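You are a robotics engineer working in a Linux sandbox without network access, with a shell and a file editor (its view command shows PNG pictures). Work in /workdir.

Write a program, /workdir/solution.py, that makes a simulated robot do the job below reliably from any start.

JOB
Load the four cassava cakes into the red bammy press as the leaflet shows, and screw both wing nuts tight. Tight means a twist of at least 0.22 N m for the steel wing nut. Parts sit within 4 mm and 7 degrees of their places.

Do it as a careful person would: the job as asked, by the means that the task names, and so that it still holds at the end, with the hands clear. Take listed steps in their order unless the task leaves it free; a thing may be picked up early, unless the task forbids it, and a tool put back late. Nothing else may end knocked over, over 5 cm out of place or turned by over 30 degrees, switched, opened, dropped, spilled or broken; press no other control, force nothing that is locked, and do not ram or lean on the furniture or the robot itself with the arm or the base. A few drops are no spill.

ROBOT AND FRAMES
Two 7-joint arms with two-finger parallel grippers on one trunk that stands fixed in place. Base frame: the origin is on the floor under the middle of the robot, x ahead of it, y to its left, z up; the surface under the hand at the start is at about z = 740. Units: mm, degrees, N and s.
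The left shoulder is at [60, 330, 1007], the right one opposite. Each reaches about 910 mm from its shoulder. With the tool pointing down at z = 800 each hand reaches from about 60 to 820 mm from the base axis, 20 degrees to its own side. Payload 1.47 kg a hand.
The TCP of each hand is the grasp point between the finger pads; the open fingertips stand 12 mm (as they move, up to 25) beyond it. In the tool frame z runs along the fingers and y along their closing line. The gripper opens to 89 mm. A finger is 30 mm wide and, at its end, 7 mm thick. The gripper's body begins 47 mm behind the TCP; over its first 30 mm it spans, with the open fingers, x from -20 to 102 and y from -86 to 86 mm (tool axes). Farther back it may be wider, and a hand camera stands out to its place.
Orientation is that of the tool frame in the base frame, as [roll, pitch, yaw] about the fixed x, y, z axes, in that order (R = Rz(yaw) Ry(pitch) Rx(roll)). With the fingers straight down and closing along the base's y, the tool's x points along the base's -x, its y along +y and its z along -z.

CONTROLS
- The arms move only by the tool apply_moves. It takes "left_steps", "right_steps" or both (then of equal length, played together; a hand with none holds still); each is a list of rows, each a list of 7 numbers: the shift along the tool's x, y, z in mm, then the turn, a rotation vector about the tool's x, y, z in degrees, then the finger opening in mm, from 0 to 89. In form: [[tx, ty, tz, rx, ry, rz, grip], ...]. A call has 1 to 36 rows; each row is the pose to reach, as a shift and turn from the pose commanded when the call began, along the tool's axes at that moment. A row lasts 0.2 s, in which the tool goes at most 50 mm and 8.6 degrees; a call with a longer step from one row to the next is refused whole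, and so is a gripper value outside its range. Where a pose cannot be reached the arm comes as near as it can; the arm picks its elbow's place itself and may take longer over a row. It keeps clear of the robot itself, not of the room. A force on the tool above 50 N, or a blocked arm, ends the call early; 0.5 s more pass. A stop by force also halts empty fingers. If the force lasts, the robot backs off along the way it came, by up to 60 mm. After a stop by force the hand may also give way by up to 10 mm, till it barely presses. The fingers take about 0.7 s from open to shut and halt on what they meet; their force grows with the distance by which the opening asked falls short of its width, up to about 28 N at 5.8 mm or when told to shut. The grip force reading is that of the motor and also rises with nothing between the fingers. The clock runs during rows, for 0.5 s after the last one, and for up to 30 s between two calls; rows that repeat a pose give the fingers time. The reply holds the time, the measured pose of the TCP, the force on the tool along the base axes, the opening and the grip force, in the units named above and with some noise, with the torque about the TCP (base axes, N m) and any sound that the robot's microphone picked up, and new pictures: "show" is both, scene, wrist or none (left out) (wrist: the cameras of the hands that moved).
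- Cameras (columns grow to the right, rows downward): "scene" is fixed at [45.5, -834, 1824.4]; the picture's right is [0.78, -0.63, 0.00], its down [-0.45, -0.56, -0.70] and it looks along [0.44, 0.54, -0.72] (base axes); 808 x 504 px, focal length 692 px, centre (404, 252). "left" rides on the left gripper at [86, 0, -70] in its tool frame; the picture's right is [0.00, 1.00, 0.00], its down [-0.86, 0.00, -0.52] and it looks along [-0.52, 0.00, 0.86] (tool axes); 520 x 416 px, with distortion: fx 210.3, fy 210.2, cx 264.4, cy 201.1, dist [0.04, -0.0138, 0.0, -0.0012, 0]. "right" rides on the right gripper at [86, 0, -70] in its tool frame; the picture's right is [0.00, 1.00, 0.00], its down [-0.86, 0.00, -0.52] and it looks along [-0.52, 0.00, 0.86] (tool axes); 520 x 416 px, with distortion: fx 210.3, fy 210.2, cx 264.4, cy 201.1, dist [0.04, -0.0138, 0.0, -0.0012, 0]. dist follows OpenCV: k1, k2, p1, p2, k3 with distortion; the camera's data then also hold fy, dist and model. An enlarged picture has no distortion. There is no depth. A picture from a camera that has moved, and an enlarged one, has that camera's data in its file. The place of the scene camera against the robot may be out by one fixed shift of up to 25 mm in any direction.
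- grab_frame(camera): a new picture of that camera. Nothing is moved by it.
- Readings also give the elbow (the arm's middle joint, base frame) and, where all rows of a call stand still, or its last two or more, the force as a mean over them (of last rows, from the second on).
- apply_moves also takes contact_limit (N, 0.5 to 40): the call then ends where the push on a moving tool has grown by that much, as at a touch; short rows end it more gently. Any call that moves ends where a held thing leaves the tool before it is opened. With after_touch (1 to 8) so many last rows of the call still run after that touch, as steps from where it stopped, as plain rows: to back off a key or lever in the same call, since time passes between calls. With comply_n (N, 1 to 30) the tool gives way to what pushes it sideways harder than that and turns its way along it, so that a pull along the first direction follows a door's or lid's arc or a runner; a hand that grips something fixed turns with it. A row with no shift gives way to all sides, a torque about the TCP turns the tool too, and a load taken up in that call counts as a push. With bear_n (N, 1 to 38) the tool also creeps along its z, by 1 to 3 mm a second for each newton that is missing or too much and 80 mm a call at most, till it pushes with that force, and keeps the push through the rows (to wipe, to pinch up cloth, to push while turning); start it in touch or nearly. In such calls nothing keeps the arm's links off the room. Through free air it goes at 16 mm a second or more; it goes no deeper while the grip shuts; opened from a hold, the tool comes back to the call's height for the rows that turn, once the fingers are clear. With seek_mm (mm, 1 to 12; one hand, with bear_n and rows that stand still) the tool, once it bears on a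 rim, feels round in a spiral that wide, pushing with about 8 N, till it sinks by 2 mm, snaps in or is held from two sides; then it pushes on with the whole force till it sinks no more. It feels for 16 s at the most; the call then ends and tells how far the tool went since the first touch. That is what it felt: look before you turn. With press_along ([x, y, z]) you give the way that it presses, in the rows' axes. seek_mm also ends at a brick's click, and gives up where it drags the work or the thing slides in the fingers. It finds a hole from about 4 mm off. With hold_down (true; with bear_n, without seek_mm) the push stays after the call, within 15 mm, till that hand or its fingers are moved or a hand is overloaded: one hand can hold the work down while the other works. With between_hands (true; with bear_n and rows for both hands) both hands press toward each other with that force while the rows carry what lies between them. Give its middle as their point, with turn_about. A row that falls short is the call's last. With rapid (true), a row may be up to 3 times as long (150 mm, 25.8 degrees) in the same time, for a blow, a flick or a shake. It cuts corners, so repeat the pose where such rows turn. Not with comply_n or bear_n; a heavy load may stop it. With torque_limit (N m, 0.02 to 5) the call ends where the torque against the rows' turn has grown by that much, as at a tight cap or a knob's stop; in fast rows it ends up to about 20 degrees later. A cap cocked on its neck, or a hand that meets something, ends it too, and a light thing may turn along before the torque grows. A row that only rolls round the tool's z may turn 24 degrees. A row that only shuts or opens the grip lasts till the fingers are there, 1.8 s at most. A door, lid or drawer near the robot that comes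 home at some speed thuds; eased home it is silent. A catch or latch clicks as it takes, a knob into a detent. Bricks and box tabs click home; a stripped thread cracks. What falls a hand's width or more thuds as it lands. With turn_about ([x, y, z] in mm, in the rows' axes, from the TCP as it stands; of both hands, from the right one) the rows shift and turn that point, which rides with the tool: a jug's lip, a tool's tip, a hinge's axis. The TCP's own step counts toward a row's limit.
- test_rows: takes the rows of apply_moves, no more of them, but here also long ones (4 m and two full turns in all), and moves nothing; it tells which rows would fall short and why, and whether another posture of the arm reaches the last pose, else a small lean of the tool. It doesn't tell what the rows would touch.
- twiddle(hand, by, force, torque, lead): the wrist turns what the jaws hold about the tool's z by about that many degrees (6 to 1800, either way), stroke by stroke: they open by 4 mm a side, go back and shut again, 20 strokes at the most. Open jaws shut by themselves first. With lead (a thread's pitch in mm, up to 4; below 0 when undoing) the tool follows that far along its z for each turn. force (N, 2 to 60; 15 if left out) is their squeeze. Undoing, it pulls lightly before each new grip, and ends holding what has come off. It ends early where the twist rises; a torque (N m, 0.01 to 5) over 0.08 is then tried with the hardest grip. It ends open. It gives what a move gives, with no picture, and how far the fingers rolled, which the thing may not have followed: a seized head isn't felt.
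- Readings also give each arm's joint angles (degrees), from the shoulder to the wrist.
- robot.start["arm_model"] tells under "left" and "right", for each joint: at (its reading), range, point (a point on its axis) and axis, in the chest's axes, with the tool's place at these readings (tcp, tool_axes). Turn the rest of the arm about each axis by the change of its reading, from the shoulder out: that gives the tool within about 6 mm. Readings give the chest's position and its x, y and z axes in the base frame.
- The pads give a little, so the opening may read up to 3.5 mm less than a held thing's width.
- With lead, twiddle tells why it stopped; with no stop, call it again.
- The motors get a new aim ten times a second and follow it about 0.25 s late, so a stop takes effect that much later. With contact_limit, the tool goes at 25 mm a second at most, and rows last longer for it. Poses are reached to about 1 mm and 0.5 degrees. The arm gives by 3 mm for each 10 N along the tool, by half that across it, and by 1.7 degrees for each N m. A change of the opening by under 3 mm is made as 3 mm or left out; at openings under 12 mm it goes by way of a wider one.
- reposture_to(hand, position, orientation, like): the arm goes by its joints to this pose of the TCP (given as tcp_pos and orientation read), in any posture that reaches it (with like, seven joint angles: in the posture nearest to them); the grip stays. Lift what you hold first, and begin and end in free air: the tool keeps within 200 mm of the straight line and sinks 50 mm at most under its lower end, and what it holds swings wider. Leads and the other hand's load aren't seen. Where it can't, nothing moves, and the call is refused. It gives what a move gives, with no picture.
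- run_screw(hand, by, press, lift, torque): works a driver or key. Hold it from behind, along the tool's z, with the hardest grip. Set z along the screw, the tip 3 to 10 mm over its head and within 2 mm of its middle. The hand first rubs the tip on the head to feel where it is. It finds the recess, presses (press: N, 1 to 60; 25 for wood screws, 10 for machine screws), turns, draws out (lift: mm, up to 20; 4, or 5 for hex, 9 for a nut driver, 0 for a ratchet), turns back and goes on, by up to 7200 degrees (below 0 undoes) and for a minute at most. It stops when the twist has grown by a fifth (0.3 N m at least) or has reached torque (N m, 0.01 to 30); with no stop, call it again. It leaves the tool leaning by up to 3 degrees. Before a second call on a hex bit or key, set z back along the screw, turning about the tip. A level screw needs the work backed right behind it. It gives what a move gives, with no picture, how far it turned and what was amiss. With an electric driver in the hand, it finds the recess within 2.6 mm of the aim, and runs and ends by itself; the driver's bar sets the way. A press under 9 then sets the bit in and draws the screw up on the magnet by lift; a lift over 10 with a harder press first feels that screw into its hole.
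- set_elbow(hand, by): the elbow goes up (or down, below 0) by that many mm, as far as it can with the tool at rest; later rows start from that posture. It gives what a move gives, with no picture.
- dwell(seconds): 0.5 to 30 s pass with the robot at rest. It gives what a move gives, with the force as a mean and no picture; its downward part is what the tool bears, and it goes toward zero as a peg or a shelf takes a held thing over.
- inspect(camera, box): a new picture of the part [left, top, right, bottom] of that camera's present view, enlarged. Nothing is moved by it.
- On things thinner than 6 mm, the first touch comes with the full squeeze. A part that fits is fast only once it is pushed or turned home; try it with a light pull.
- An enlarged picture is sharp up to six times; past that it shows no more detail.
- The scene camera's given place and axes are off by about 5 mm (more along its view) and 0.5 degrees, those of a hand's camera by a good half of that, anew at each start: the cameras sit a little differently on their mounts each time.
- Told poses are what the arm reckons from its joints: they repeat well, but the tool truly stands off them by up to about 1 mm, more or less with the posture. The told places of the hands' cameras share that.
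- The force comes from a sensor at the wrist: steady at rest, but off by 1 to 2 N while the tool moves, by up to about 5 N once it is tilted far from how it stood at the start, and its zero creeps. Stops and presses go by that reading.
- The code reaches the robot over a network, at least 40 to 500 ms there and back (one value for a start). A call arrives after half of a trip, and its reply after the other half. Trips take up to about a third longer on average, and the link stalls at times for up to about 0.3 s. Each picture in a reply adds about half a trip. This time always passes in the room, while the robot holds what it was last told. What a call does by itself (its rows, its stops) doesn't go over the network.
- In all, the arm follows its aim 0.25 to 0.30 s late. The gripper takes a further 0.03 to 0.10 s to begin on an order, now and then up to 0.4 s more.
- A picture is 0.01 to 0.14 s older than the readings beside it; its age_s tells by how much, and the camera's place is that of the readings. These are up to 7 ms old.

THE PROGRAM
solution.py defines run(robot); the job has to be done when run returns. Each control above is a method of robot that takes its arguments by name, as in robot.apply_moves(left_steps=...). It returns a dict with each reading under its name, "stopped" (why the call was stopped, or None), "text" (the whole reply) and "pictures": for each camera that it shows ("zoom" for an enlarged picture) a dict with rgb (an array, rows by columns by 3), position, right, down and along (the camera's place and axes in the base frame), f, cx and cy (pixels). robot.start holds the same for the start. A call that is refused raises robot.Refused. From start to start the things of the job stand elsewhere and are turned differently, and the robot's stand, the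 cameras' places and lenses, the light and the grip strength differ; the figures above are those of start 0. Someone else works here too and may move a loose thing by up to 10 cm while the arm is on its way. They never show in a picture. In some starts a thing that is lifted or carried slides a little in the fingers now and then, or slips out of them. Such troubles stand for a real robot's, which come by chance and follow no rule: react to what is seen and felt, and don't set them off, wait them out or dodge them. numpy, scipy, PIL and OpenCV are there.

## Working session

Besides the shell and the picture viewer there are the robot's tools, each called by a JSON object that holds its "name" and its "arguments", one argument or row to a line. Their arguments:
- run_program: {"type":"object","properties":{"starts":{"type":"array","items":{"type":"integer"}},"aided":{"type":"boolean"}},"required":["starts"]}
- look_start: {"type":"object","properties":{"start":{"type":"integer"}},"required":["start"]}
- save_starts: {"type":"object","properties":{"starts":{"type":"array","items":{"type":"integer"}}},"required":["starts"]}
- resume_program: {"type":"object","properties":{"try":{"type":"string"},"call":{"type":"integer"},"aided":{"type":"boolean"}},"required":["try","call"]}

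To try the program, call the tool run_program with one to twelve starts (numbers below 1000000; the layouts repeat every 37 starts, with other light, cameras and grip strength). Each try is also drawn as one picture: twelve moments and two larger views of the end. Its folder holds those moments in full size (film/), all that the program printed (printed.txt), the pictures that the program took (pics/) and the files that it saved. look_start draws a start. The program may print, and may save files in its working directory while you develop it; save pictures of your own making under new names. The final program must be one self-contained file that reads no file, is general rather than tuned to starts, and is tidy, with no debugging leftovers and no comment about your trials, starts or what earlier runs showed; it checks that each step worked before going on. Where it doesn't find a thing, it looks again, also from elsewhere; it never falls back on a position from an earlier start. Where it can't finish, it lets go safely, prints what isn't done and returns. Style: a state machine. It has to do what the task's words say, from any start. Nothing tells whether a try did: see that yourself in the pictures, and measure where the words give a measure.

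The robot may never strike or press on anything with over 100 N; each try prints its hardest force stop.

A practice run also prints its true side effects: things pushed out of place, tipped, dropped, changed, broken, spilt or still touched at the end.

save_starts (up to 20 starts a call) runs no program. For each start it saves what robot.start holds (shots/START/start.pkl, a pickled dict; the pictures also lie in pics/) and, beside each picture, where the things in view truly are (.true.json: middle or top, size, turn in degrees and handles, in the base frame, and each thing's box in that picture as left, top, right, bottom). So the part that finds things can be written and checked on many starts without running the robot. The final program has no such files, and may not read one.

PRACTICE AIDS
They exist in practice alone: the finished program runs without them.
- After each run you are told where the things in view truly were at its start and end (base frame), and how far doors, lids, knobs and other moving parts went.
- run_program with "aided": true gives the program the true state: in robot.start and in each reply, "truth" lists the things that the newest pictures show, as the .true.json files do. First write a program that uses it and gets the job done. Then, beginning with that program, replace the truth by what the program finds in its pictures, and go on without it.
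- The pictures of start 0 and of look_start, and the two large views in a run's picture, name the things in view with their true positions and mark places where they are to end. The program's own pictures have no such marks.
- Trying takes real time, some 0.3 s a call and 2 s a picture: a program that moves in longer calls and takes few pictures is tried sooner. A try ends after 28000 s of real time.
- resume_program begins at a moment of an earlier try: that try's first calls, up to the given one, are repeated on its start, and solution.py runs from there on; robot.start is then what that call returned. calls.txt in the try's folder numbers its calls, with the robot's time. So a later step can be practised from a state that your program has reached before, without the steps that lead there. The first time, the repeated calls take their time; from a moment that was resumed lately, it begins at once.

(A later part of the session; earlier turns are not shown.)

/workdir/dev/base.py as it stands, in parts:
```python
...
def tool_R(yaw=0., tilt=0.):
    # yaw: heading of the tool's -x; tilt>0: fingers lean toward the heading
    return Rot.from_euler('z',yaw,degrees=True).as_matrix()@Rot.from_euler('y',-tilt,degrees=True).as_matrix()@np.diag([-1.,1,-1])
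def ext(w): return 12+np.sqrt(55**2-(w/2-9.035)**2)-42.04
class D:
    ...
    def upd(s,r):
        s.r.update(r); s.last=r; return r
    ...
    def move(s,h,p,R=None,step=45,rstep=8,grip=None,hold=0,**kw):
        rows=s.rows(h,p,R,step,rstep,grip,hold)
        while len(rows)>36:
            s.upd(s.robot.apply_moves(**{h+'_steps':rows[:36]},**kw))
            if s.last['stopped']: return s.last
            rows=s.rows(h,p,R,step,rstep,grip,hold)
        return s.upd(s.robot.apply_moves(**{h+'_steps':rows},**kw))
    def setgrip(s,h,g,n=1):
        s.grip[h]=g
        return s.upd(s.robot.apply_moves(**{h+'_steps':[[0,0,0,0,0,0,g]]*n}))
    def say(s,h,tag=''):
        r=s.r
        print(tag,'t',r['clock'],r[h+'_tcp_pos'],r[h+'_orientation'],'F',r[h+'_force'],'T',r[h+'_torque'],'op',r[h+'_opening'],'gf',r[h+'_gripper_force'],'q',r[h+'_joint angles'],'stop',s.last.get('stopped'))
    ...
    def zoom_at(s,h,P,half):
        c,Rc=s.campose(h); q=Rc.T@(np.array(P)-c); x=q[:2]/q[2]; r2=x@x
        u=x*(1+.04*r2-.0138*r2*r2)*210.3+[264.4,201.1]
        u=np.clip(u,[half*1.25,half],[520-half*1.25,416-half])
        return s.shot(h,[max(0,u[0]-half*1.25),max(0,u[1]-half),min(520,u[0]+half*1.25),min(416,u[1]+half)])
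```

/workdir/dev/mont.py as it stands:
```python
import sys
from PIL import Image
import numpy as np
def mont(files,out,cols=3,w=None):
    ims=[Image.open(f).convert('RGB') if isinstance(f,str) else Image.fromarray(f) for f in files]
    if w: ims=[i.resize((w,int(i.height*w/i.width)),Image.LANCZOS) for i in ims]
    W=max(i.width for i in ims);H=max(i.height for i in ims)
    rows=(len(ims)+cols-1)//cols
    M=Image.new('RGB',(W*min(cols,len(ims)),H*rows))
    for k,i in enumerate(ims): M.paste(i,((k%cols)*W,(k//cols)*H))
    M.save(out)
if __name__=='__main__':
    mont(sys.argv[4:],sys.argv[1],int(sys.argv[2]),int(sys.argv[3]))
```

View /workdir/view/a.png

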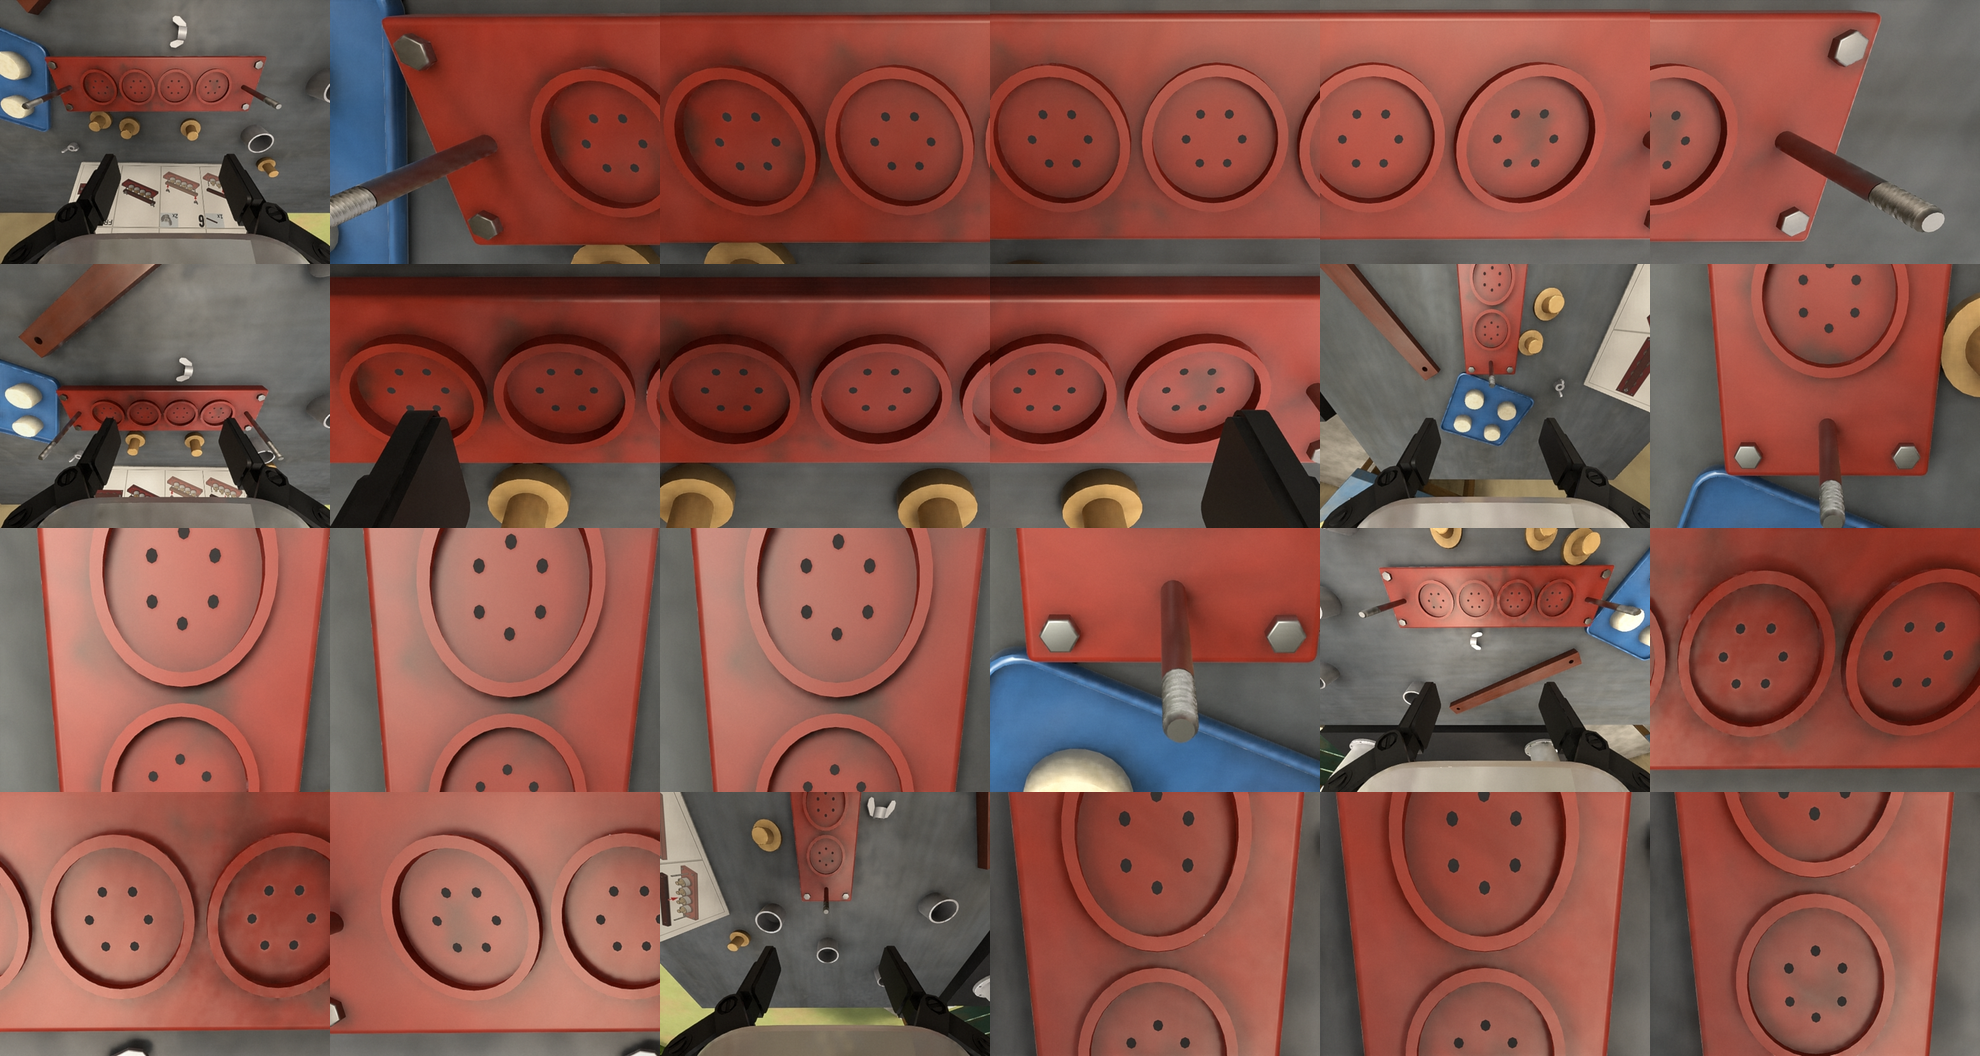

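View /workdir/view/b.png

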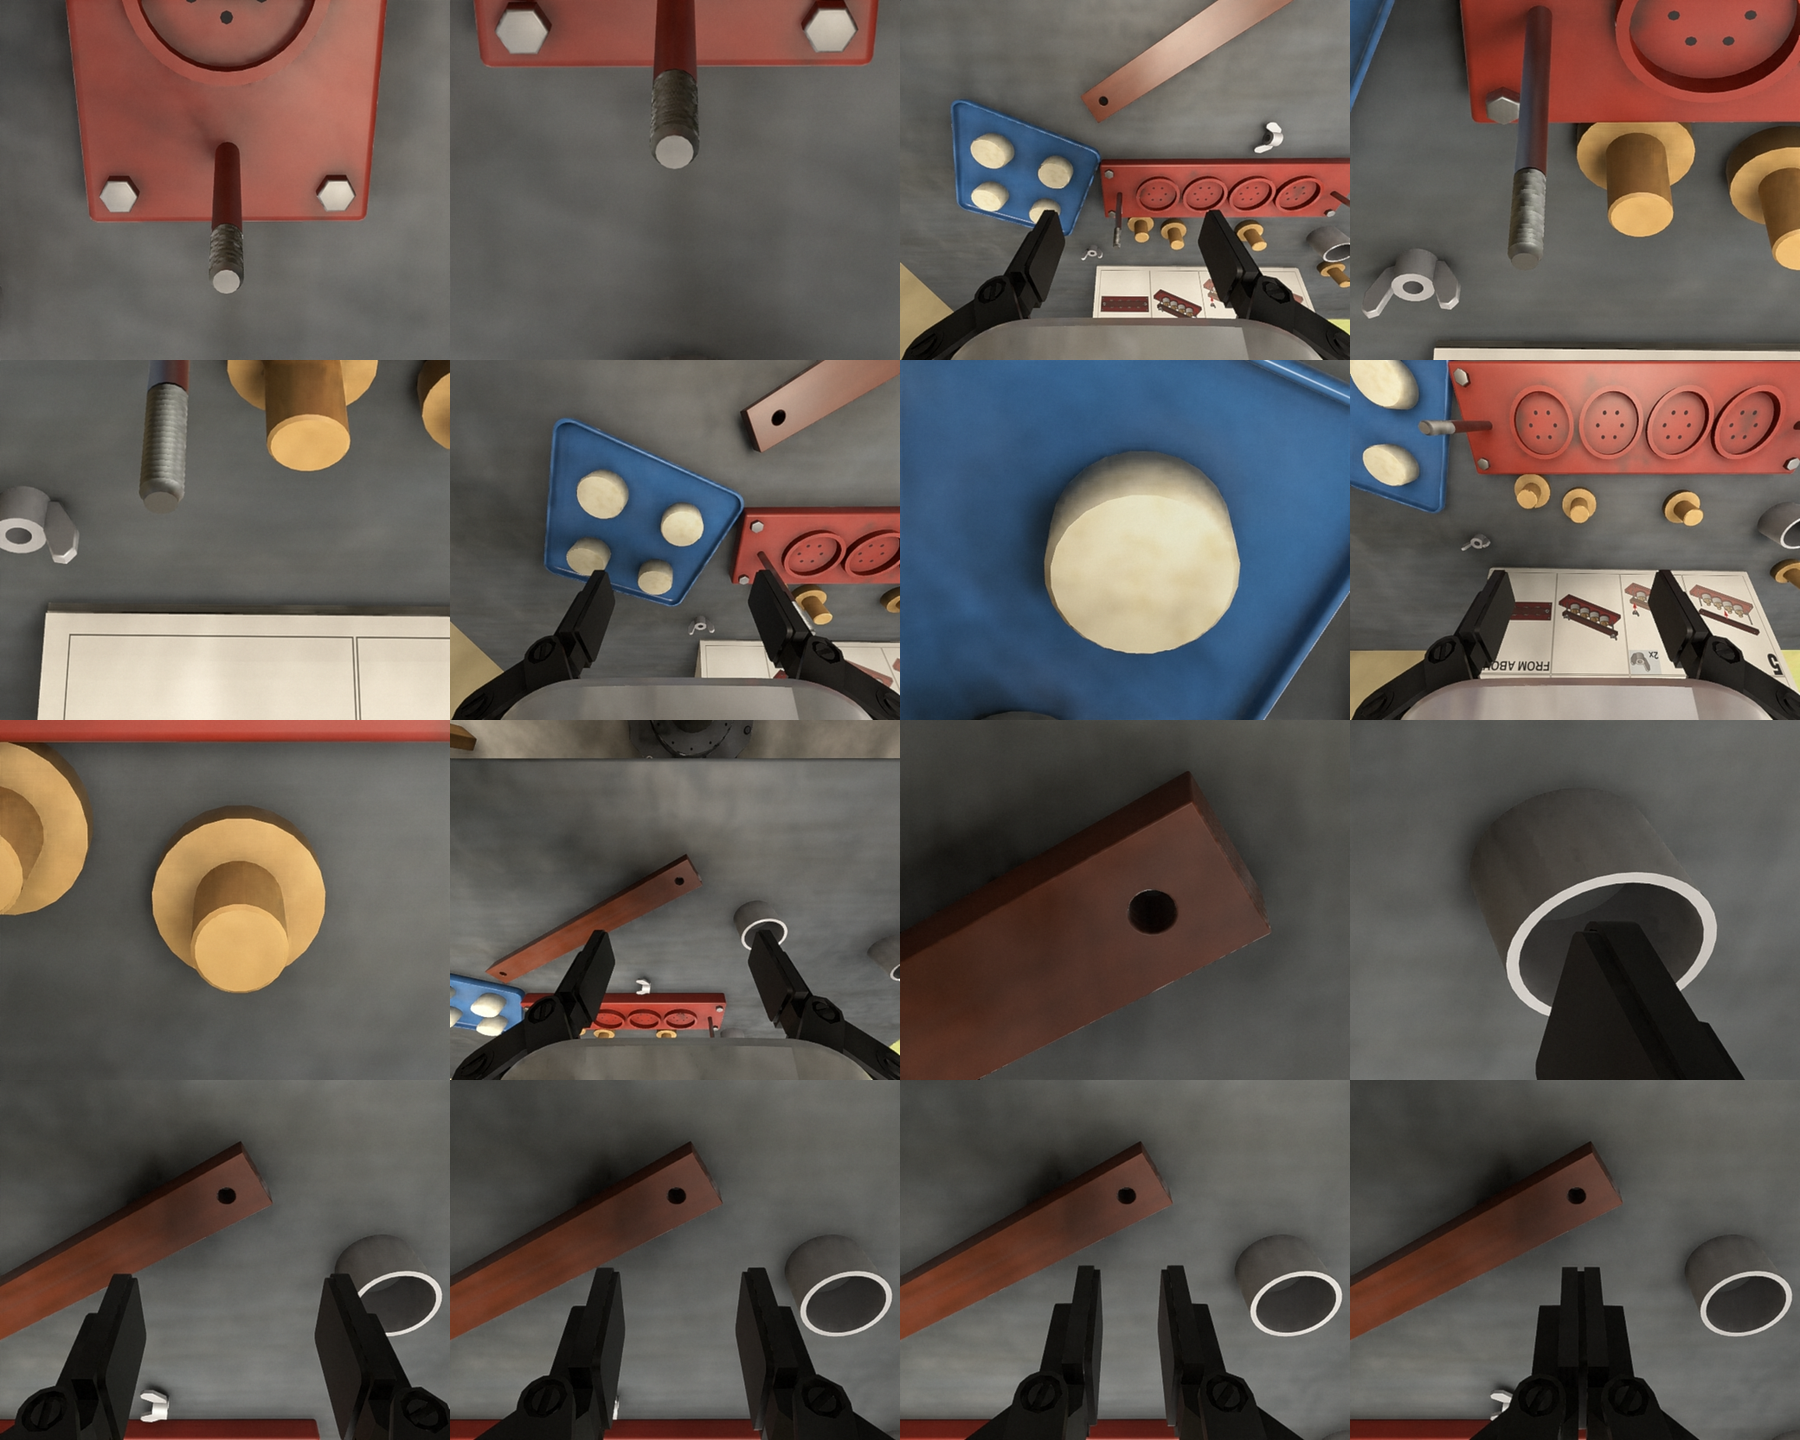

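```bash
cd /workdir; cat > dev/vis.py <<'EOF'
import numpy as np, json, cv2, glob
from PIL import Image
from scipy.spatial.transform import Rotation as Rot
from scipy.optimize import least_squares
np.set_printoptions(precision=2,suppress=True,linewidth=200)
def load(path):
    d=json.load(open(path+'.json')); d['rgb']=np.array(Image.open(path+'.png').convert('RGB')); return d
class Cam:
    def __init__(s,pic,fix=np.zeros(6),fs=1):
        R=np.array([pic['right'],pic['down'],pic['along']],float).T
        u,_,vt=np.linalg.svd(R); R=u@vt
        s.c=np.array(pic['position'],float)+R@fix[:3]; s.R=R@Rot.from_rotvec(fix[3:6],degrees=True).as_matrix()
        s.f=pic['f']*fs; s.pp=np.array([pic['cx'],pic['cy']]); s.rgb=pic['rgb']
    def proj(s,P):
        q=(np.asarray(P,float)-s.c)@s.R
        return q[...,:2]/q[...,2:]*s.f+s.pp-0.5
    def ray(s,uv):
        x=(np.asarray(uv,float)+0.5-s.pp)/s.f
        return np.concatenate([x,np.ones(x.shape[:-1]+(1,))],-1)@s.R.T
    def back(s,uv,z):
        r=s.ray(uv); return s.c+r*((z-s.c[2])/r[...,2:])
    def rect(s,c,z,half,res,yaw=0):
        n=np.arange(-half[0],half[0],res); m=np.arange(-half[1],half[1],res)
        A,B=np.meshgrid(n,m); ca,sa=np.cos(np.radians(yaw)),np.sin(np.radians(yaw))
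        P=np.stack([c[0]+A*ca+B*sa,c[1]+A*sa-B*ca,np.full_like(A,z)],-1); uv=s.proj(P).astype(np.float32)
        return cv2.remap(s.rgb,uv[...,0],uv[...,1],cv2.INTER_CUBIC)
EOF
cat > tmp_a.py <<'EOF'
import sys; sys.path.insert(0,'dev')
from vis import *
ids=[3,4,5,6,11,12,13,18,19,27,28,29,33,35,36]
pics=[load(f'runs/005_start11/pics/{i:03d}_zoom') for i in ids]
obs=[]
for k,p in enumerate(pics):
    r=p['rgb'][...,0].astype(np.float32); bg=cv2.medianBlur(p['rgb'][...,0],61).astype(np.float32)
    m=(r<0.6*bg).astype(np.uint8)
    n,lab,st,cen=cv2.connectedComponentsWithStats(m)
    c=Cam(p)
    for j in range(1,n):
        a=st[j,4]
        if 60<a<500 and a>0.6*st[j,2]*st[j,3] and st[j,1]>0 and st[j,0]>0 and st[j,0]+st[j,2]<520 and st[j,1]+st[j,3]<416:
            obs.append((k,cen[j],c.back(cen[j],758)))
P=np.array([o[2] for o in obs]); print(P[[o[0] in (1,3) for o in obs]])
def holes(x):
    cx,cy,yaw,pitch,rad,z=x
    L=np.array([[ (i-1.5)*pitch+rad*np.cos(a),rad*np.sin(a)] for i in range(4) for a in np.arange(6)*np.pi/3])
    c,s=np.cos(np.radians(yaw)),np.sin(np.radians(yaw))
    return np.c_[L@np.array([[c,s],[-s,c]])+[cx,cy],np.full(24,z)]
Q=P[[o[0] in (1,3) for o in obs]]
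x0=np.array([Q[:,0].mean(),Q[:,1].mean(),90,66,12,758])
H=holes(x0); idx=np.array([np.linalg.norm(H-p,axis=1).argmin() for p in P]); dd=np.linalg.norm(H[idx]-P,axis=1); print(dd)
keep=[i for i in range(len(obs)) if dd[i]<7]
def res(x):
    H=holes(x[:6]); cams=[Cam(p,x[6:12],x[12]) for p in pics]
    return np.concatenate([(cams[obs[i][0]].back(obs[i][1],x[5])-H[idx[i]])[:2] for i in keep])
for fs in (0,1):
    f=(lambda x:np.r_[res(x),(x[12]-1)*(1e4 if fs==0 else 0)])
    r=least_squares(f,np.r_[x0,np.zeros(6),1],loss='soft_l1',f_scale=.5); print(r.x,r.x[12]); e=r.fun[:-1].reshape(-1,2); print(e.std(0))
    for k in range(len(pics)):
        s=[n for n,i in enumerate(keep) if obs[i][0]==k]; print(ids[k],len(s),e[s].mean(0),e[s].std(0))
    if fs==0: np.save('dev/fix11.npy',r.x)
EOF
python3 tmp_a.py
```

```text
[[ 585.73 -165.56  758.  ]
 [ 585.92 -243.82  758.  ]
 [ 585.89 -231.8   758.  ]
 [ 585.81 -177.6   758.  ]
 [ 596.19 -159.53  758.  ]
 [ 596.31 -249.78  758.  ]
 [ 596.29 -225.73  758.  ]
 [ 596.22 -183.59  758.  ]
 [ 606.76 -243.71  758.  ]
 [ 606.72 -231.72  758.  ]
 [ 606.61 -177.53  758.  ]
 [ 606.59 -165.52  758.  ]
 [ 585.65 -111.31  758.  ]
 [ 585.62  -99.29  758.  ]
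 [ 585.51  -44.96  758.  ]
 [ 585.51  -32.88  758.  ]
 [ 596.08 -117.34  758.  ]
 [ 596.05  -93.22  758.  ]
 [ 595.95  -50.97  758.  ]
 [ 595.89  -26.83  758.  ]
 [ 606.47  -99.21  758.  ]
 [ 606.37  -44.94  758.  ]
 [ 606.34  -32.84  758.  ]
 [ 606.49 -111.29  758.  ]]
[0.44 0.4  0.46 0.38 0.4  0.35 0.19 0.48 0.46 0.24 0.17 0.45 0.39 0.23 0.41 0.4  0.19 0.16 0.11 0.26 0.24 0.04 0.06 0.17 0.28 0.2  0.11 0.17 0.25 0.23 0.1  0.14 0.47 0.54 0.05 0.16 0.44 0.59 0.17
 0.46 0.56 0.09 0.94 0.88 0.86 0.82 0.87 0.92 0.86 0.81 0.86 0.83 0.9  0.87 0.79 0.8  0.88 0.85 0.82 0.81 0.87 0.88 0.89 0.86 0.81 0.81 0.94 0.99 0.83 0.83 0.97 1.03 0.87 0.92 1.04 1.06 5.91 5.87
 5.96 5.92 5.97 5.49 5.4  5.57 5.49 5.56 5.81 5.85 5.8  8.39 4.39 8.24 4.25 8.45 8.33 4.33 4.2  8.42 8.45 8.32 8.35 8.3  4.27 8.21 4.17 4.22 8.32 4.1  8.25 8.34 8.35 8.29 8.28 8.23 4.16 8.19 4.07
 8.24 4.08 3.99 8.33 8.3  8.26 8.26 5.57 5.7  5.61 5.74 5.71 5.82 5.74 5.86 5.69 5.8  5.75 5.85 5.8  5.88 5.88 5.87]
[ 594.14 -139.69   90.46   67.26   12.08 1502.95   -2.65  391.75 -639.19    1.65    0.49   -0.34    1.  ] 1.000001261405546
[1.32 0.74]
3 6 [-0.48  0.2 ] [0.04 0.16]
4 12 [-0.6  -0.07] [0.08 0.27]
5 12 [-0.67 -0.36] [0.08 0.14]
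6 12 [-0.86 -0.41] [0.08 0.12]
11 10 [0.38 1.54] [0.22 0.58]
12 12 [0.45 0.46] [0.25 0.48]
13 12 [ 0.59 -0.3 ] [0.23 0.32]
18 5 [ 0.22 -1.15] [0.14 0.08]
19 8 [ 0.04 -0.73] [0.22 0.25]
27 4 [ 4.06 -0.07] [0.13 0.25]
28 4 [3.93 0.1 ] [0.12 0.13]
29 4 [3.73 0.11] [0.12 0.07]
33 8 [0.03 0.65] [0.23 0.23]
35 7 [-0.17  0.99] [0.14 0.11]
36 1 [-0.26  1.2 ] [0. 0.]
[ 594.55 -140.     90.4    66.61   12.11 1722.51   -0.96  494.01 -864.68   -0.92   -0.     -0.3     1.16] 1.1587627557885078
[0.58 1.27]
3 6 [-0.25  0.22] [0.17 0.21]
4 12 [-0.33  0.01] [0.17 0.24]
5 12 [-0.26 -0.29] [0.17 0.19]
6 12 [-0.32 -0.6 ] [0.17 0.21]
11 10 [0.23 0.45] [0.07 0.15]
12 12 [0.22 0.11] [0.07 0.16]
13 12 [ 0.22 -0.12] [0.06 0.19]
18 5 [-0.07 -2.56] [0.03 0.24]
19 8 [-0.05 -0.35] [0.13 1.42]
27 4 [ 1.64 -0.11] [0.17 0.1 ]
28 4 [ 1.69 -0.16] [0.17 0.05]
29 4 [ 1.63 -0.12] [0.18 0.09]
33 8 [-0.1   1.49] [0.13 1.41]
35 7 [-0.18  3.26] [0.02 0.92]
36 1 [-0.2  4.1] [0. 0.]
```

```bash
cd /workdir; python3 - <<'EOF'
s=open('tmp_a.py').read()
s=s.replace("H=holes(x0); idx","""H=holes(x0)
for k in range(len(pics)):
    m=np.array([o[0]==k for o in obs]); best=None
    for a in np.arange(-10,10,.5):
        for b in np.arange(-10,10,.5):
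            e=np.minimum(np.linalg.norm(H[None]-(P[m]+[a,b,0])[:,None],axis=2).min(1),3).sum()
            if best is None or e<best[0]: best=(e,a,b)
    P[m]+=[best[1],best[2],0]
idx""").replace("; print(dd)","").replace("print(P[[o[0] in (1,3) for o in obs]])","")
s=s.replace("np.r_[res(x),(x[12]-1)*(1e4 if fs==0 else 0)]","np.r_[res(x),(x[5]-758)*100,(x[12]-1)*(1e4 if fs==0 else 0)]").replace("r.fun[:-1]","r.fun[:-2]")
open('tmp_a.py','w').write(s)
EOF
python3 tmp_a.py
```

```text
[ 592.94 -141.07   90.01   65.97   11.98  758.     -1.79   -3.06   -0.5     0.02   -0.22    0.02    1.  ] 1.0000001147800874
[0.87 0.52]
3 6 [-0.05  0.03] [0.02 0.04]
4 12 [-0.07  0.02] [0.02 0.03]
5 12 [-0.01  0.05] [0.02 0.02]
6 12 [-0.12  0.06] [0.02 0.02]
11 10 [0.09 0.07] [0.04 0.04]
12 12 [ 0.07 -0.08] [0.03 0.04]
13 12 [ 0.04 -0.08] [0.03 0.05]
18 5 [-0.04 -0.17] [0.02 0.01]
19 8 [-0.1  -0.04] [0.04 0.05]
27 12 [0.06 0.05] [0.02 0.05]
28 12 [ 0.05 -0.05] [0.02 0.02]
29 11 [ 0.02 -0.05] [0.02 0.03]
33 8 [-0.03  0.03] [0.03 0.02]
35 7 [-0.02  0.05] [0.02 0.02]
36 1 [10.34  6.08] [0. 0.]
[ 592.94 -141.07   90.01   65.96   11.98  758.     -1.77   -3.31   -1.25   -0.04   -0.22    0.01    1.  ] 1.0031751242967923
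[0.87 0.52]
3 6 [-0.04  0.04] [0.02 0.03]
4 12 [-0.07  0.02] [0.02 0.03]
5 12 [-0.    0.05] [0.02 0.02]
6 12 [-0.11  0.06] [0.02 0.02]
11 10 [0.08 0.06] [0.03 0.04]
12 12 [ 0.06 -0.08] [0.03 0.03]
13 12 [ 0.03 -0.07] [0.03 0.04]
18 5 [-0.05 -0.19] [0.02 0.01]
19 8 [-0.1  -0.02] [0.03 0.07]
27 12 [0.05 0.06] [0.01 0.05]
28 12 [ 0.05 -0.05] [0.02 0.02]
29 11 [ 0.02 -0.06] [0.02 0.03]
33 8 [-0.03  0.01] [0.03 0.04]
35 7 [-0.03  0.05] [0.02 0.03]
36 1 [10.34  6.09] [0. 0.]
```

```bash
cd /workdir; cat >> dev/vis.py <<'EOF'
from scipy.ndimage import map_coordinates, gaussian_filter
def edge_search(cam,P,T,reach,sig=1.0):
    """P points, T tangents -> uv, normal, offset, strength"""
    uv=cam.proj(P); t=cam.proj(P+.05*T)-uv; t/=np.linalg.norm(t,axis=1)[:,None]+1e-9
    n=np.c_[t[:,1],-t[:,0]]; s=np.arange(-reach-1,reach+1.01,.5)
    if not hasattr(cam,'sm'): cam.sm=cv2.GaussianBlur(cam.rgb.astype(np.float32),(0,0),sig)
    X=(uv[:,None]+s[None,:,None]*n[:,None]).astype(np.float32)
    v=cv2.remap(cam.sm,X[...,0],X[...,1],cv2.INTER_LINEAR)
    g=np.linalg.norm(v[:,2:]-v[:,:-2],axis=2); s=s[1:-1]
    k=g[:,1:-1].argmax(1)+1; i=np.arange(len(P)); a,b,c=g[i,k-1],g[i,k],g[i,k+1]
    off=s[k]+.5*np.clip(.5*(a-c)/(a-2*b+c-1e-9),-1,1)
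    ok=(uv[:,0]>reach)&(uv[:,0]<cam.rgb.shape[1]-reach)&(uv[:,1]>reach)&(uv[:,1]<cam.rgb.shape[0]-reach)&(b>=a)&(b>=c)
    return uv+off[:,None]*n,n,b*ok
def circ(c,r,z,a0=0,a1=360,n=60):
    a=np.radians(np.linspace(a0,a1,n,endpoint=False))
    return np.c_[c[0]+r*np.cos(a),c[1]+r*np.sin(a),np.full(n,z)],np.c_[-np.sin(a),np.cos(a),np.zeros(n)]
def line(a,b,n=30):
    a,b=np.array(a,float),np.array(b,float); t=np.linspace(.1,.9,n)[:,None]
    return a+(b-a)*t,np.tile((b-a)/np.linalg.norm(b-a),(n,1))
def fit(cams,model,x,reaches=(8,5,3,3),thr=3):
    x=np.array(x,float)
    for re in reaches:
        M=[]
        for c in cams:
            P,T=model(x,c); M.append(edge_search(c,P,T,re))
        def res(x): return np.concatenate([((c.proj(model(x,c)[0])-m[0])*m[1]).sum(1)*(m[2]>thr) for c,m in zip(cams,M)])
        r=least_squares(res,x,loss='cauchy',f_scale=.7); x=r.x
    return x,np.mean(np.abs(r.fun[r.fun!=0])<1)
def cat(L): return np.vstack([l[0] for l in L]),np.vstack([l[1] for l in L])
def draw(cam,P,col=(0,255,0),im=None,k=1):
    im=cv2.resize(cam.rgb,None,fx=k,fy=k,interpolation=cv2.INTER_CUBIC) if im is None else im
    for u in (cam.proj(P)+.5)*k-.5:
        if abs(u).max()<5000: cv2.circle(im,(int(u[0]*16),int(u[1]*16)),12,col,-1,cv2.LINE_AA,4)
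    return im
EOF
cat > tmp_a.py <<'EOF'
import sys; sys.path.insert(0,'dev')
from vis import *; from mont import mont
X=np.load('dev/fix11.npy'); fix=X[6:12]; cx,cy=X[:2]
C=lambda i:Cam(load(f'runs/005_start11/pics/{i:03d}_zoom'),fix)
def tri(obs):
    A=np.zeros((3,3));b=np.zeros(3)
    for c,uv in obs:
        r=c.ray(uv); r/=np.linalg.norm(r); M=np.eye(3)-np.outer(r,r); A+=M;b+=M@c.c
    return np.linalg.solve(A,b)
cams=[C(i) for i in (4,5,6,11,12,13,27,28,29,19,33)]
for r0 in (26.5,31):
  for z0 in (763,765):
    m=lambda x,c:cat([circ((cx,cy+(i-1.5)*66),x[0],x[1]) for i in range(4)])
    print('rim',fit(cams,m,[r0,z0]))
k=520/330
t1=tri([(C(7),((1932-1650)*k,220*k)),(C(37),((675-450)*520/450,151*520/450)),(C(36),(227*520/450,281*520/450))]); print('stud1',t1-[cx,cy,0])
t2=tri([(C(23),((1182-990)*k,(726-528)*k)),(C(45),(160*520/450,(501-360)*520/450))]); print('stud2',t2-[cx,cy,0])
m=lambda x,c:circ(x[:2],x[2],x[3])
print('studtop',fit([C(7),C(37),C(36)],m,[t1[0],t1[1],3,t1[2]])[0]-[cx,cy,0,0])
m=lambda x,c:cat([line((cx+s*x[0],cy-150,756.5),(cx+s*x[0],cy+150,756.5)) for s in (1,-1)]+[line((cx-40,cy+s*x[1],756.5),(cx+40,cy+s*x[1],756.5)) for s in (1,-1)])
print('plate',fit([C(i) for i in (3,5,7,18,36)],m,[48,175],reaches=(25,10,4)))
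print('bolt',tri([(C(7),((1850-1650)*k,48*k)),(C(36),((336)*520/450,193*520/450))])-[cx,cy,0])
m=lambda x,c:circ(x[:2],x[2],766); print('cake',fit([C(48)],m,[558,-381,20],reaches=(20,10,4)))
m=lambda x,c:circ(x[:2],x[2],780); x,_=fit([C(53)],m,[681,-204,10],reaches=(20,10,4)); print('knob',x)
m=lambda y,c:circ(x[:2],y[0],y[1]); print('disc',fit([C(53)],m,[21.5,750],reaches=(10,4,3)))
m=lambda x,c:circ(x[:2],x[2],776); 
for r0 in (22.5,25.5): print('ring',fit([C(58)],m,[372,52,r0],reaches=(6,4,3)))
c=C(57); p=c.back(((1152-900)*520/450,(911-720)*520/450),758); print(p,np.hypot(p[0]-388,p[1]+177))
m=lambda x,c:circ(x[:2],x[2],758); print('barhole',fit([c],m,[p[0],p[1],5]))
print([c.back(((u-900)*520/450,(v-720)*520/450),758) for u,v in ((1190,801),(1268,933))])
# nut
N=lambda i:Cam(load(f'runs/003_start11/pics/{i:03d}_zoom'),fix)
a=N(5).rect((514,-105),750.5,(25,25),.0625,yaw=-6)
for i in range(0,800,80): a[i,::4]=(0,255,0); a[::4,i]=(0,255,0)
b=N(16).rect((740,-351),753,(25,25),.0625,yaw=-80)
for i in range(0,800,80): b[i,::4]=(0,255,0); b[::4,i]=(0,255,0)
mont([a,b],'view/a.png',2)
EOF
python3 tmp_a.py
```

```text
rim (array([ 26.26, 764.69]), np.float64(0.9897435897435898))
rim (array([ 26.26, 764.69]), np.float64(0.9914529914529915))
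rim (array([ 30.44, 764.7 ]), np.float64(0.9793536804308797))
rim (array([ 30.44, 764.7 ]), np.float64(0.9793351302785265))
stud1 [ -0.42 153.47 846.17]
stud2 [   0.28 -152.94  846.42]
studtop [ -0.28 153.19   3.   847.31]
plate (array([ 47.87, 177.35]), np.float64(0.7048192771084337))
bolt [-36.14 165.24 762.18]
cake (array([ 557.21, -380.49,   19.21]), np.float64(0.8113207547169812))
knob [ 679.91 -204.14   10.76]
disc (array([ 21.07, 753.46]), np.float64(0.9615384615384616))
ring (array([370.06,  51.96,  23.46]), np.float64(0.6857142857142857))
ring (array([371.86,  51.84,  24.28]), np.float64(0.5384615384615384))
[308.91 -45.34 758.  ] 153.58977992689137
barhole (array([309.28, -45.26,   4.99]), np.float64(0.95))
[array([285.51, -38.23, 758.  ]), array([313.98, -21.52, 758.  ])]
```

View /workdir/view/a.png

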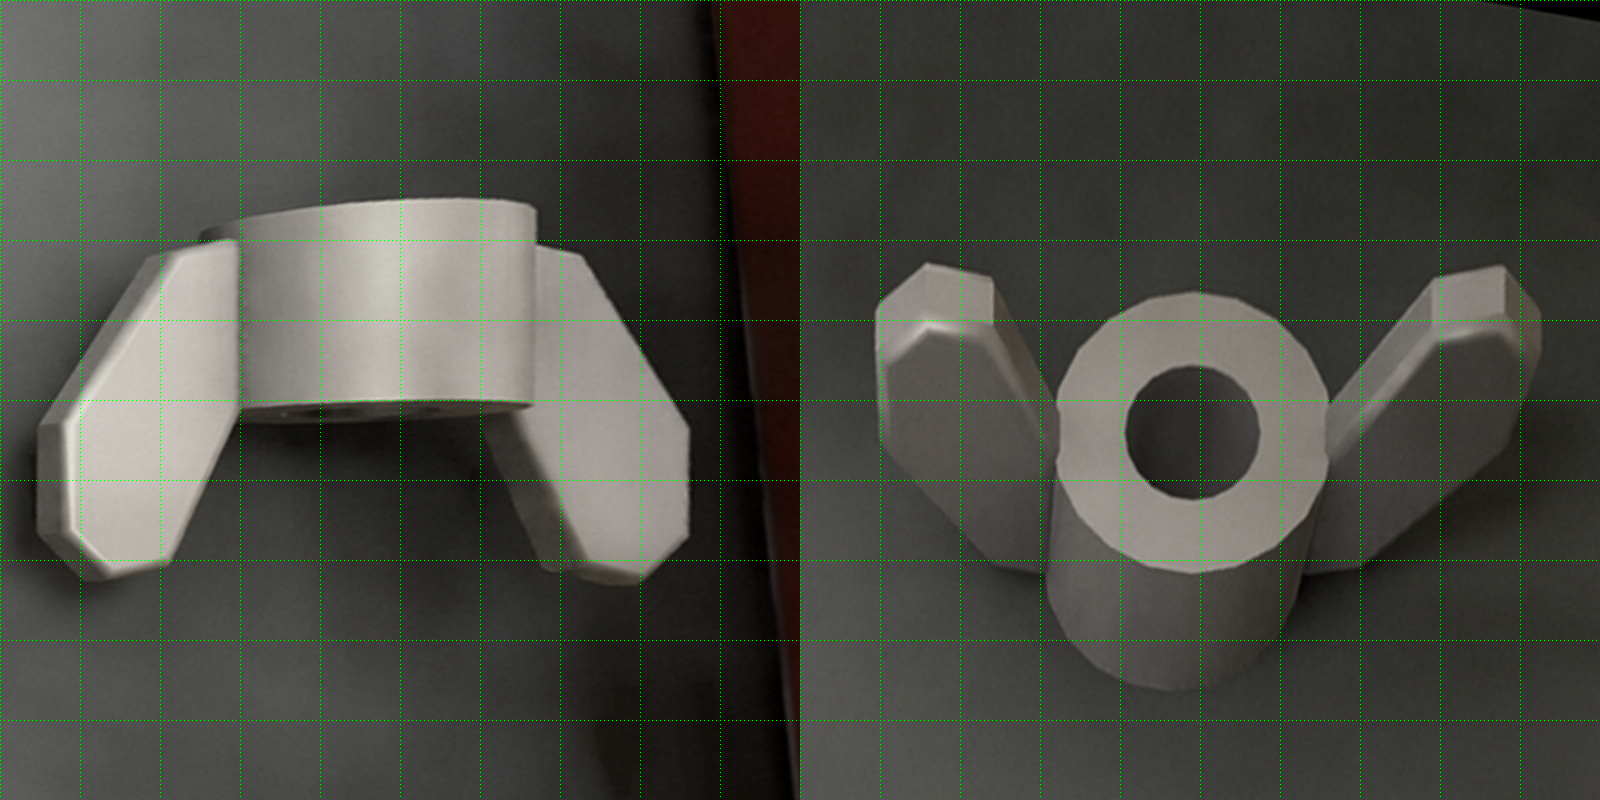

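```bash
cd /workdir
cat > solution.py <<'EOF'
import sys,os,time
sys.path.insert(0,'/workdir/dev')
from base import *
def run(robot):
    d=D(robot); h='right'
    def touch(x,y,z,g,tag):
        d.move(h,[x,y,900],tool_R(-5),grip=g); d.move(h,[x,y,z+8],tool_R(-5),hold=2)
        r=d.move(h,[x,y,z-6],tool_R(-5),step=1,contact_limit=4); d.say(h,tag); 
        d.upd(robot.dwell(seconds=.5)); d.say(h,tag)
        d.move(h,[x,y,900],tool_R(-5))
    touch(480,-20,765,14,'table14')
    touch(480,-20,764,42,'table42')
    touch(480,-20,758,70,'table70')
    touch(592.9,-141.07+33,783,0,'plate')
    touch(592.9,-141.07+66,790,14,'rim')
    cakes=[(558,-381),(526,-454),(632,-413),(599,-486)]
    for c,g in zip(cakes,(42,41,40,38.5)):
        R=tool_R(-24)
        d.move(h,[*c,900],R,grip=56); d.move(h,[*c,778],R,hold=2); d.say(h,'at')
        d.setgrip(h,g,3); d.say(h,'grip %s'%g)
        d.move(h,[*c,810],R,hold=2); d.say(h,'lifted'); print([t for t in d.r['truth'] if 'cake' in t['name']] if False else '')
        d.zoom_at(h,[*c,790],55)
        d.move(h,[*c,778],R,hold=2); d.setgrip(h,56,2); d.move(h,[*c,830],R)
        d.zoom_at(h,[*c,760],45)
        d.move(h,[*c,900],R)
EOF
```

```text
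(no output)
```

{"name": "run_program", "arguments": {
  "starts": [11],
  "aided": true
}}

```text
start 11: the program ran to its end; ended at 99 s after 65 calls; force stops 0; side effects: none; picture: runs/006_start11/film.png
truly, at the start (base frame, mm): press ring middle [431.0, 262.0, 758.0], turned 8.0 degrees; cassava cake middle [558.0, -381.0, 755.0], turned -114.0 degrees; wooden plunger middle [799.0, 136.0, 760.0], turned 165.0 degrees; press ring middle [591.0, 166.0, 758.0], turned 109.0 degrees; cassava cake middle [526.0, -454.0, 755.0], turned -114.0 degrees; wooden plunger middle [685.0, -72.0, 760.0], turned -90.0 degrees; press ring middle [372.0, 52.0, 758.0], turned -40.0 degrees; cassava cake middle [632.0, -413.0, 755.0], turned -114.0 degrees; wooden plunger middle [681.0, -204.0, 760.0], turned -52.0 degrees; press ring middle [707.0, 74.0, 758.0], turned -95.0 degrees; cassava cake middle [599.0, -486.0, 755.0], turned -114.0 degrees; wooden plunger middle [663.0, -262.0, 760.0], turned -70.0 degrees; press bar middle [388.0, -177.0, 749.0], turned -59.0 degrees; steel wing nut middle [514.0, -105.0, 749.0], turned -6.0 degrees; steel wing nut middle [740.0, -351.0, 751.0], turned -80.0 degrees; blue enamel tray middle [579.0, -433.0, 746.0], turned -114.0 degrees
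truly, at the end (base frame, mm): press ring middle [431.0, 262.0, 758.0], turned 8.0 degrees; cassava cake middle [558.0, -381.0, 755.0], turned -113.0 degrees; wooden plunger middle [799.0, 136.0, 760.0], turned 165.0 degrees; press ring middle [591.0, 166.0, 758.0], turned 109.0 degrees; cassava cake middle [525.0, -454.0, 755.0], turned -114.0 degrees; wooden plunger middle [685.0, -72.0, 760.0], turned -90.0 degrees; press ring middle [372.0, 52.0, 758.0], turned -40.0 degrees; cassava cake middle [632.0, -413.0, 755.0], turned -117.0 degrees; wooden plunger middle [681.0, -204.0, 760.0], turned -52.0 degrees; press ring middle [707.0, 74.0, 758.0], turned -95.0 degrees; cassava cake middle [599.0, -486.0, 755.0], turned -114.0 degrees; wooden plunger middle [663.0, -262.0, 760.0], turned -70.0 degrees; press bar middle [388.0, -177.0, 749.0], turned -59.0 degrees; steel wing nut middle [514.0, -105.0, 749.0], turned -6.0 degrees; steel wing nut middle [740.0, -351.0, 751.0], turned -80.0 degrees; blue enamel tray middle [579.0, -433.0, 746.0], turned -114.0 degrees
[-180.0, -0.1, 174.8] F [0.2, 0.0, 0.0] T [0.01, 0.02, 0.02] op 14.0 gf 0.1 q [49.7, 39.3, -28.9, 96.8, 23.5, 50.1, -163.9] stop stopped in row 8 (right hand): the force on the tool changed by as much as was asked; the commanded pose now lies on the row's line, as far along as the tool got
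rim t 44.2 [593.4, -74.7, 792.5] [-180.0, -0.1, 174.8] F [0.0, -0.1, -0.1] T [0.04, 0.0, 0.02] op 14.0 gf 0.0 q [49.7, 39.3, -28.9, 96.8, 23.5, 50.1, -163.9] stop None
at t 50.0 [557.9, -381.6, 778.0] [-179.8, 0.2, 155.7] F [0.0, 0.1, -0.1] T [0.01, 0.0, 0.03] op 56.0 gf 0.1 q [22.5, 25.8, -28.8, 121.0, 19.7, 37.6, -175.4] stop None
grip 42 t 51.6 [557.8, -381.6, 778.0] [-179.9, 0.2, 155.7] F [0.2, 0.1, -0.3] T [0.01, 0.04, 0.01] op 42.0 gf 0.2 q [22.5, 25.7, -28.8, 121.0, 19.7, 37.6, -175.4] stop None
lifted t 53.0 [558.6, -381.1, 809.7] [-179.8, 0.0, 156.2] F [-0.3, 0.1, 0.1] T [0.01, -0.04, 0.01] op 42.0 gf 0.0 q [20.3, 21.1, -27.0, 120.4, 14.0, 41.5, -171.9] stop None

at t 62.6 [525.9, -454.9, 777.9] [-180.0, 0.0, 155.9] F [-0.1, 0.0, -0.3] T [0.0, -0.01, 0.01] op 56.0 gf 0.0 q [-4.0, 20.4, -11.0, 125.7, 6.8, 34.4, -175.8] stop None
grip 41 t 64.2 [525.9, -454.9, 778.1] [-180.0, 0.0, 155.9] F [-0.1, 0.2, 0.0] T [-0.01, 0.0, 0.01] op 41.6 gf 0.1 q [-4.0, 20.4, -11.0, 125.7, 6.8, 34.4, -175.8] stop None
lifted t 65.6 [526.0, -454.2, 810.2] [-180.0, 0.0, 155.9] F [0.1, 0.1, -0.5] T [-0.01, 0.02, 0.0] op 41.6 gf 0.4 q [-3.6, 16.2, -11.5, 125.2, 5.1, 39.1, -174.5] stop None

at t 75.2 [632.1, -413.7, 778.0] [180.0, 0.0, 156.4] F [0.3, -0.2, 0.2] T [0.05, 0.05, 0.0] op 56.4 gf 0.0 q [-1.8, 34.9, -7.4, 101.5, 6.1, 44.0, -168.7] stop None
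grip 40 t 77.0 [632.2, -413.7, 778.5] [180.0, 0.0, 156.4] F [0.1, -0.2, 0.7] T [0.04, 0.03, 0.0] op 39.2 gf 1.4 q [-1.8, 34.8, -7.4, 101.5, 6.1, 44.0, -168.7] stop None
lifted t 78.5 [631.1, -412.7, 808.8] [180.0, 0.0, 155.9] F [-0.1, -0.6, -0.3] T [0.1, 0.0, 0.01] op 39.2 gf 1.4 q [-1.6, 31.4, -7.6, 101.3, 5.3, 47.6, -167.6] stop None

at t 89.4 [598.6, -487.4, 778.3] [-179.9, 0.2, 156.1] F [0.2, 0.2, 0.1] T [0.01, 0.04, 0.01] op 56.0 gf 0.1 q [-10.8, 31.8, -6.0, 106.6, 4.5, 41.7, -175.4] stop None
grip 38.5 t 91.1 [598.4, -488.0, 778.6] [-179.9, 0.2, 156.0] F [0.2, -0.1, 0.4] T [0.02, 0.02, 0.01] op 39.2 gf 2.4 q [-10.8, 31.8, -6.0, 106.5, 4.5, 41.7, -175.4] stop None
lifted t 92.5 [599.0, -486.0, 809.1] [-179.9, 0.2, 156.0] F [0.3, -0.1, -0.2] T [0.02, 0.06, 0.0] op 39.2 gf 1.2 q [-13.6, 28.4, -2.7, 106.0, 1.6, 45.4, -173.2] stop None
```

```bash
cd /workdir/runs/006_start11; head -10 printed.txt | cut -c1-260; cd pics; python3 ../../../dev/mont.py /workdir/view/a.png 4 400 $(ls *zoom.png)
```

```text
table14 t 6.5 [480.0, -19.7, 765.4] [-180.0, 0.2, 175.2] F [-0.4, -0.3, 0.1] T [0.05, -0.07, 0.01] op 13.6 gf 0.1 q [63.2, 30.7, -27.7, 115.8, 22.2, 38.4, -153.9] stop stopped in row 10 (right hand): the force on the tool changed by as much as was asked; the c
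table14 t 7.8 [480.1, -19.8, 765.4] [-180.0, 0.3, 175.2] F [-0.4, -0.2, 0.1] T [0.04, -0.07, 0.0] op 13.6 gf 0.0 q [63.2, 30.7, -27.7, 115.8, 22.2, 38.3, -153.9] stop None
table42 t 15.8 [480.0, -19.4, 764.2] [-179.9, -0.3, 175.1] F [0.0, 0.1, 0.3] T [-0.02, -0.02, 0.0] op 41.6 gf 0.1 q [62.8, 31.1, -27.4, 115.3, 22.5, 39.0, -154.1] stop stopped in row 11 (right hand): the force on the tool changed by as much as was asked; the c
table42 t 17.1 [479.9, -19.4, 764.2] [-179.9, -0.4, 175.1] F [0.0, 0.0, 0.0] T [-0.01, 0.0, 0.0] op 41.6 gf 0.1 q [62.8, 31.1, -27.4, 115.3, 22.5, 39.0, -154.1] stop None
table70 t 25.2 [480.9, -20.2, 759.0] [-179.9, 0.1, 174.7] F [0.0, -0.4, 0.9] T [0.03, 0.01, 0.0] op 69.6 gf 0.1 q [62.5, 31.6, -27.0, 115.5, 22.6, 37.9, -153.8] stop stopped in row 11 (right hand): the force on the tool changed by as much as was asked; the com
table70 t 26.5 [480.8, -20.0, 759.0] [-179.9, 0.1, 174.7] F [0.3, -0.3, 0.6] T [0.02, 0.04, 0.0] op 69.6 gf 0.0 q [62.5, 31.6, -27.0, 115.5, 22.6, 37.9, -153.8] stop None
plate t 34.5 [593.6, -108.3, 784.4] [179.9, 0.1, 174.8] F [-0.3, -0.5, 0.6] T [0.05, 0.0, 0.01] op 0.0 gf 22.4 q [48.3, 38.0, -29.8, 101.0, 24.6, 47.5, -167.9] stop stopped in row 10 (right hand): the force on the tool changed by as much as was asked; the comm
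plate t 35.8 [593.7, -108.2, 784.4] [179.9, 0.1, 174.8] F [0.1, -0.4, 0.2] T [0.05, 0.02, 0.01] op 0.0 gf 22.9 q [48.3, 37.9, -29.8, 101.0, 24.6, 47.5, -167.9] stop None
rim t 42.9 [593.3, -74.7, 792.5] [-180.0, -0.1, 174.8] F [0.2, 0.0, 0.0] T [0.01, 0.02, 0.02] op 14.0 gf 0.1 q [49.7, 39.3, -28.9, 96.8, 23.5, 50.1, -163.9] stop stopped in row 8 (right hand): the force on the tool changed by as much as was asked; the commande
rim t 44.2 [593.4, -74.7, 792.5] [-180.0, -0.1, 174.8] F [0.0, -0.1, -0.1] T [0.04, 0.0, 0.02] op 14.0 gf 0.0 q [49.7, 39.3, -28.9, 96.8, 23.5, 50.1, -163.9] stop None
```

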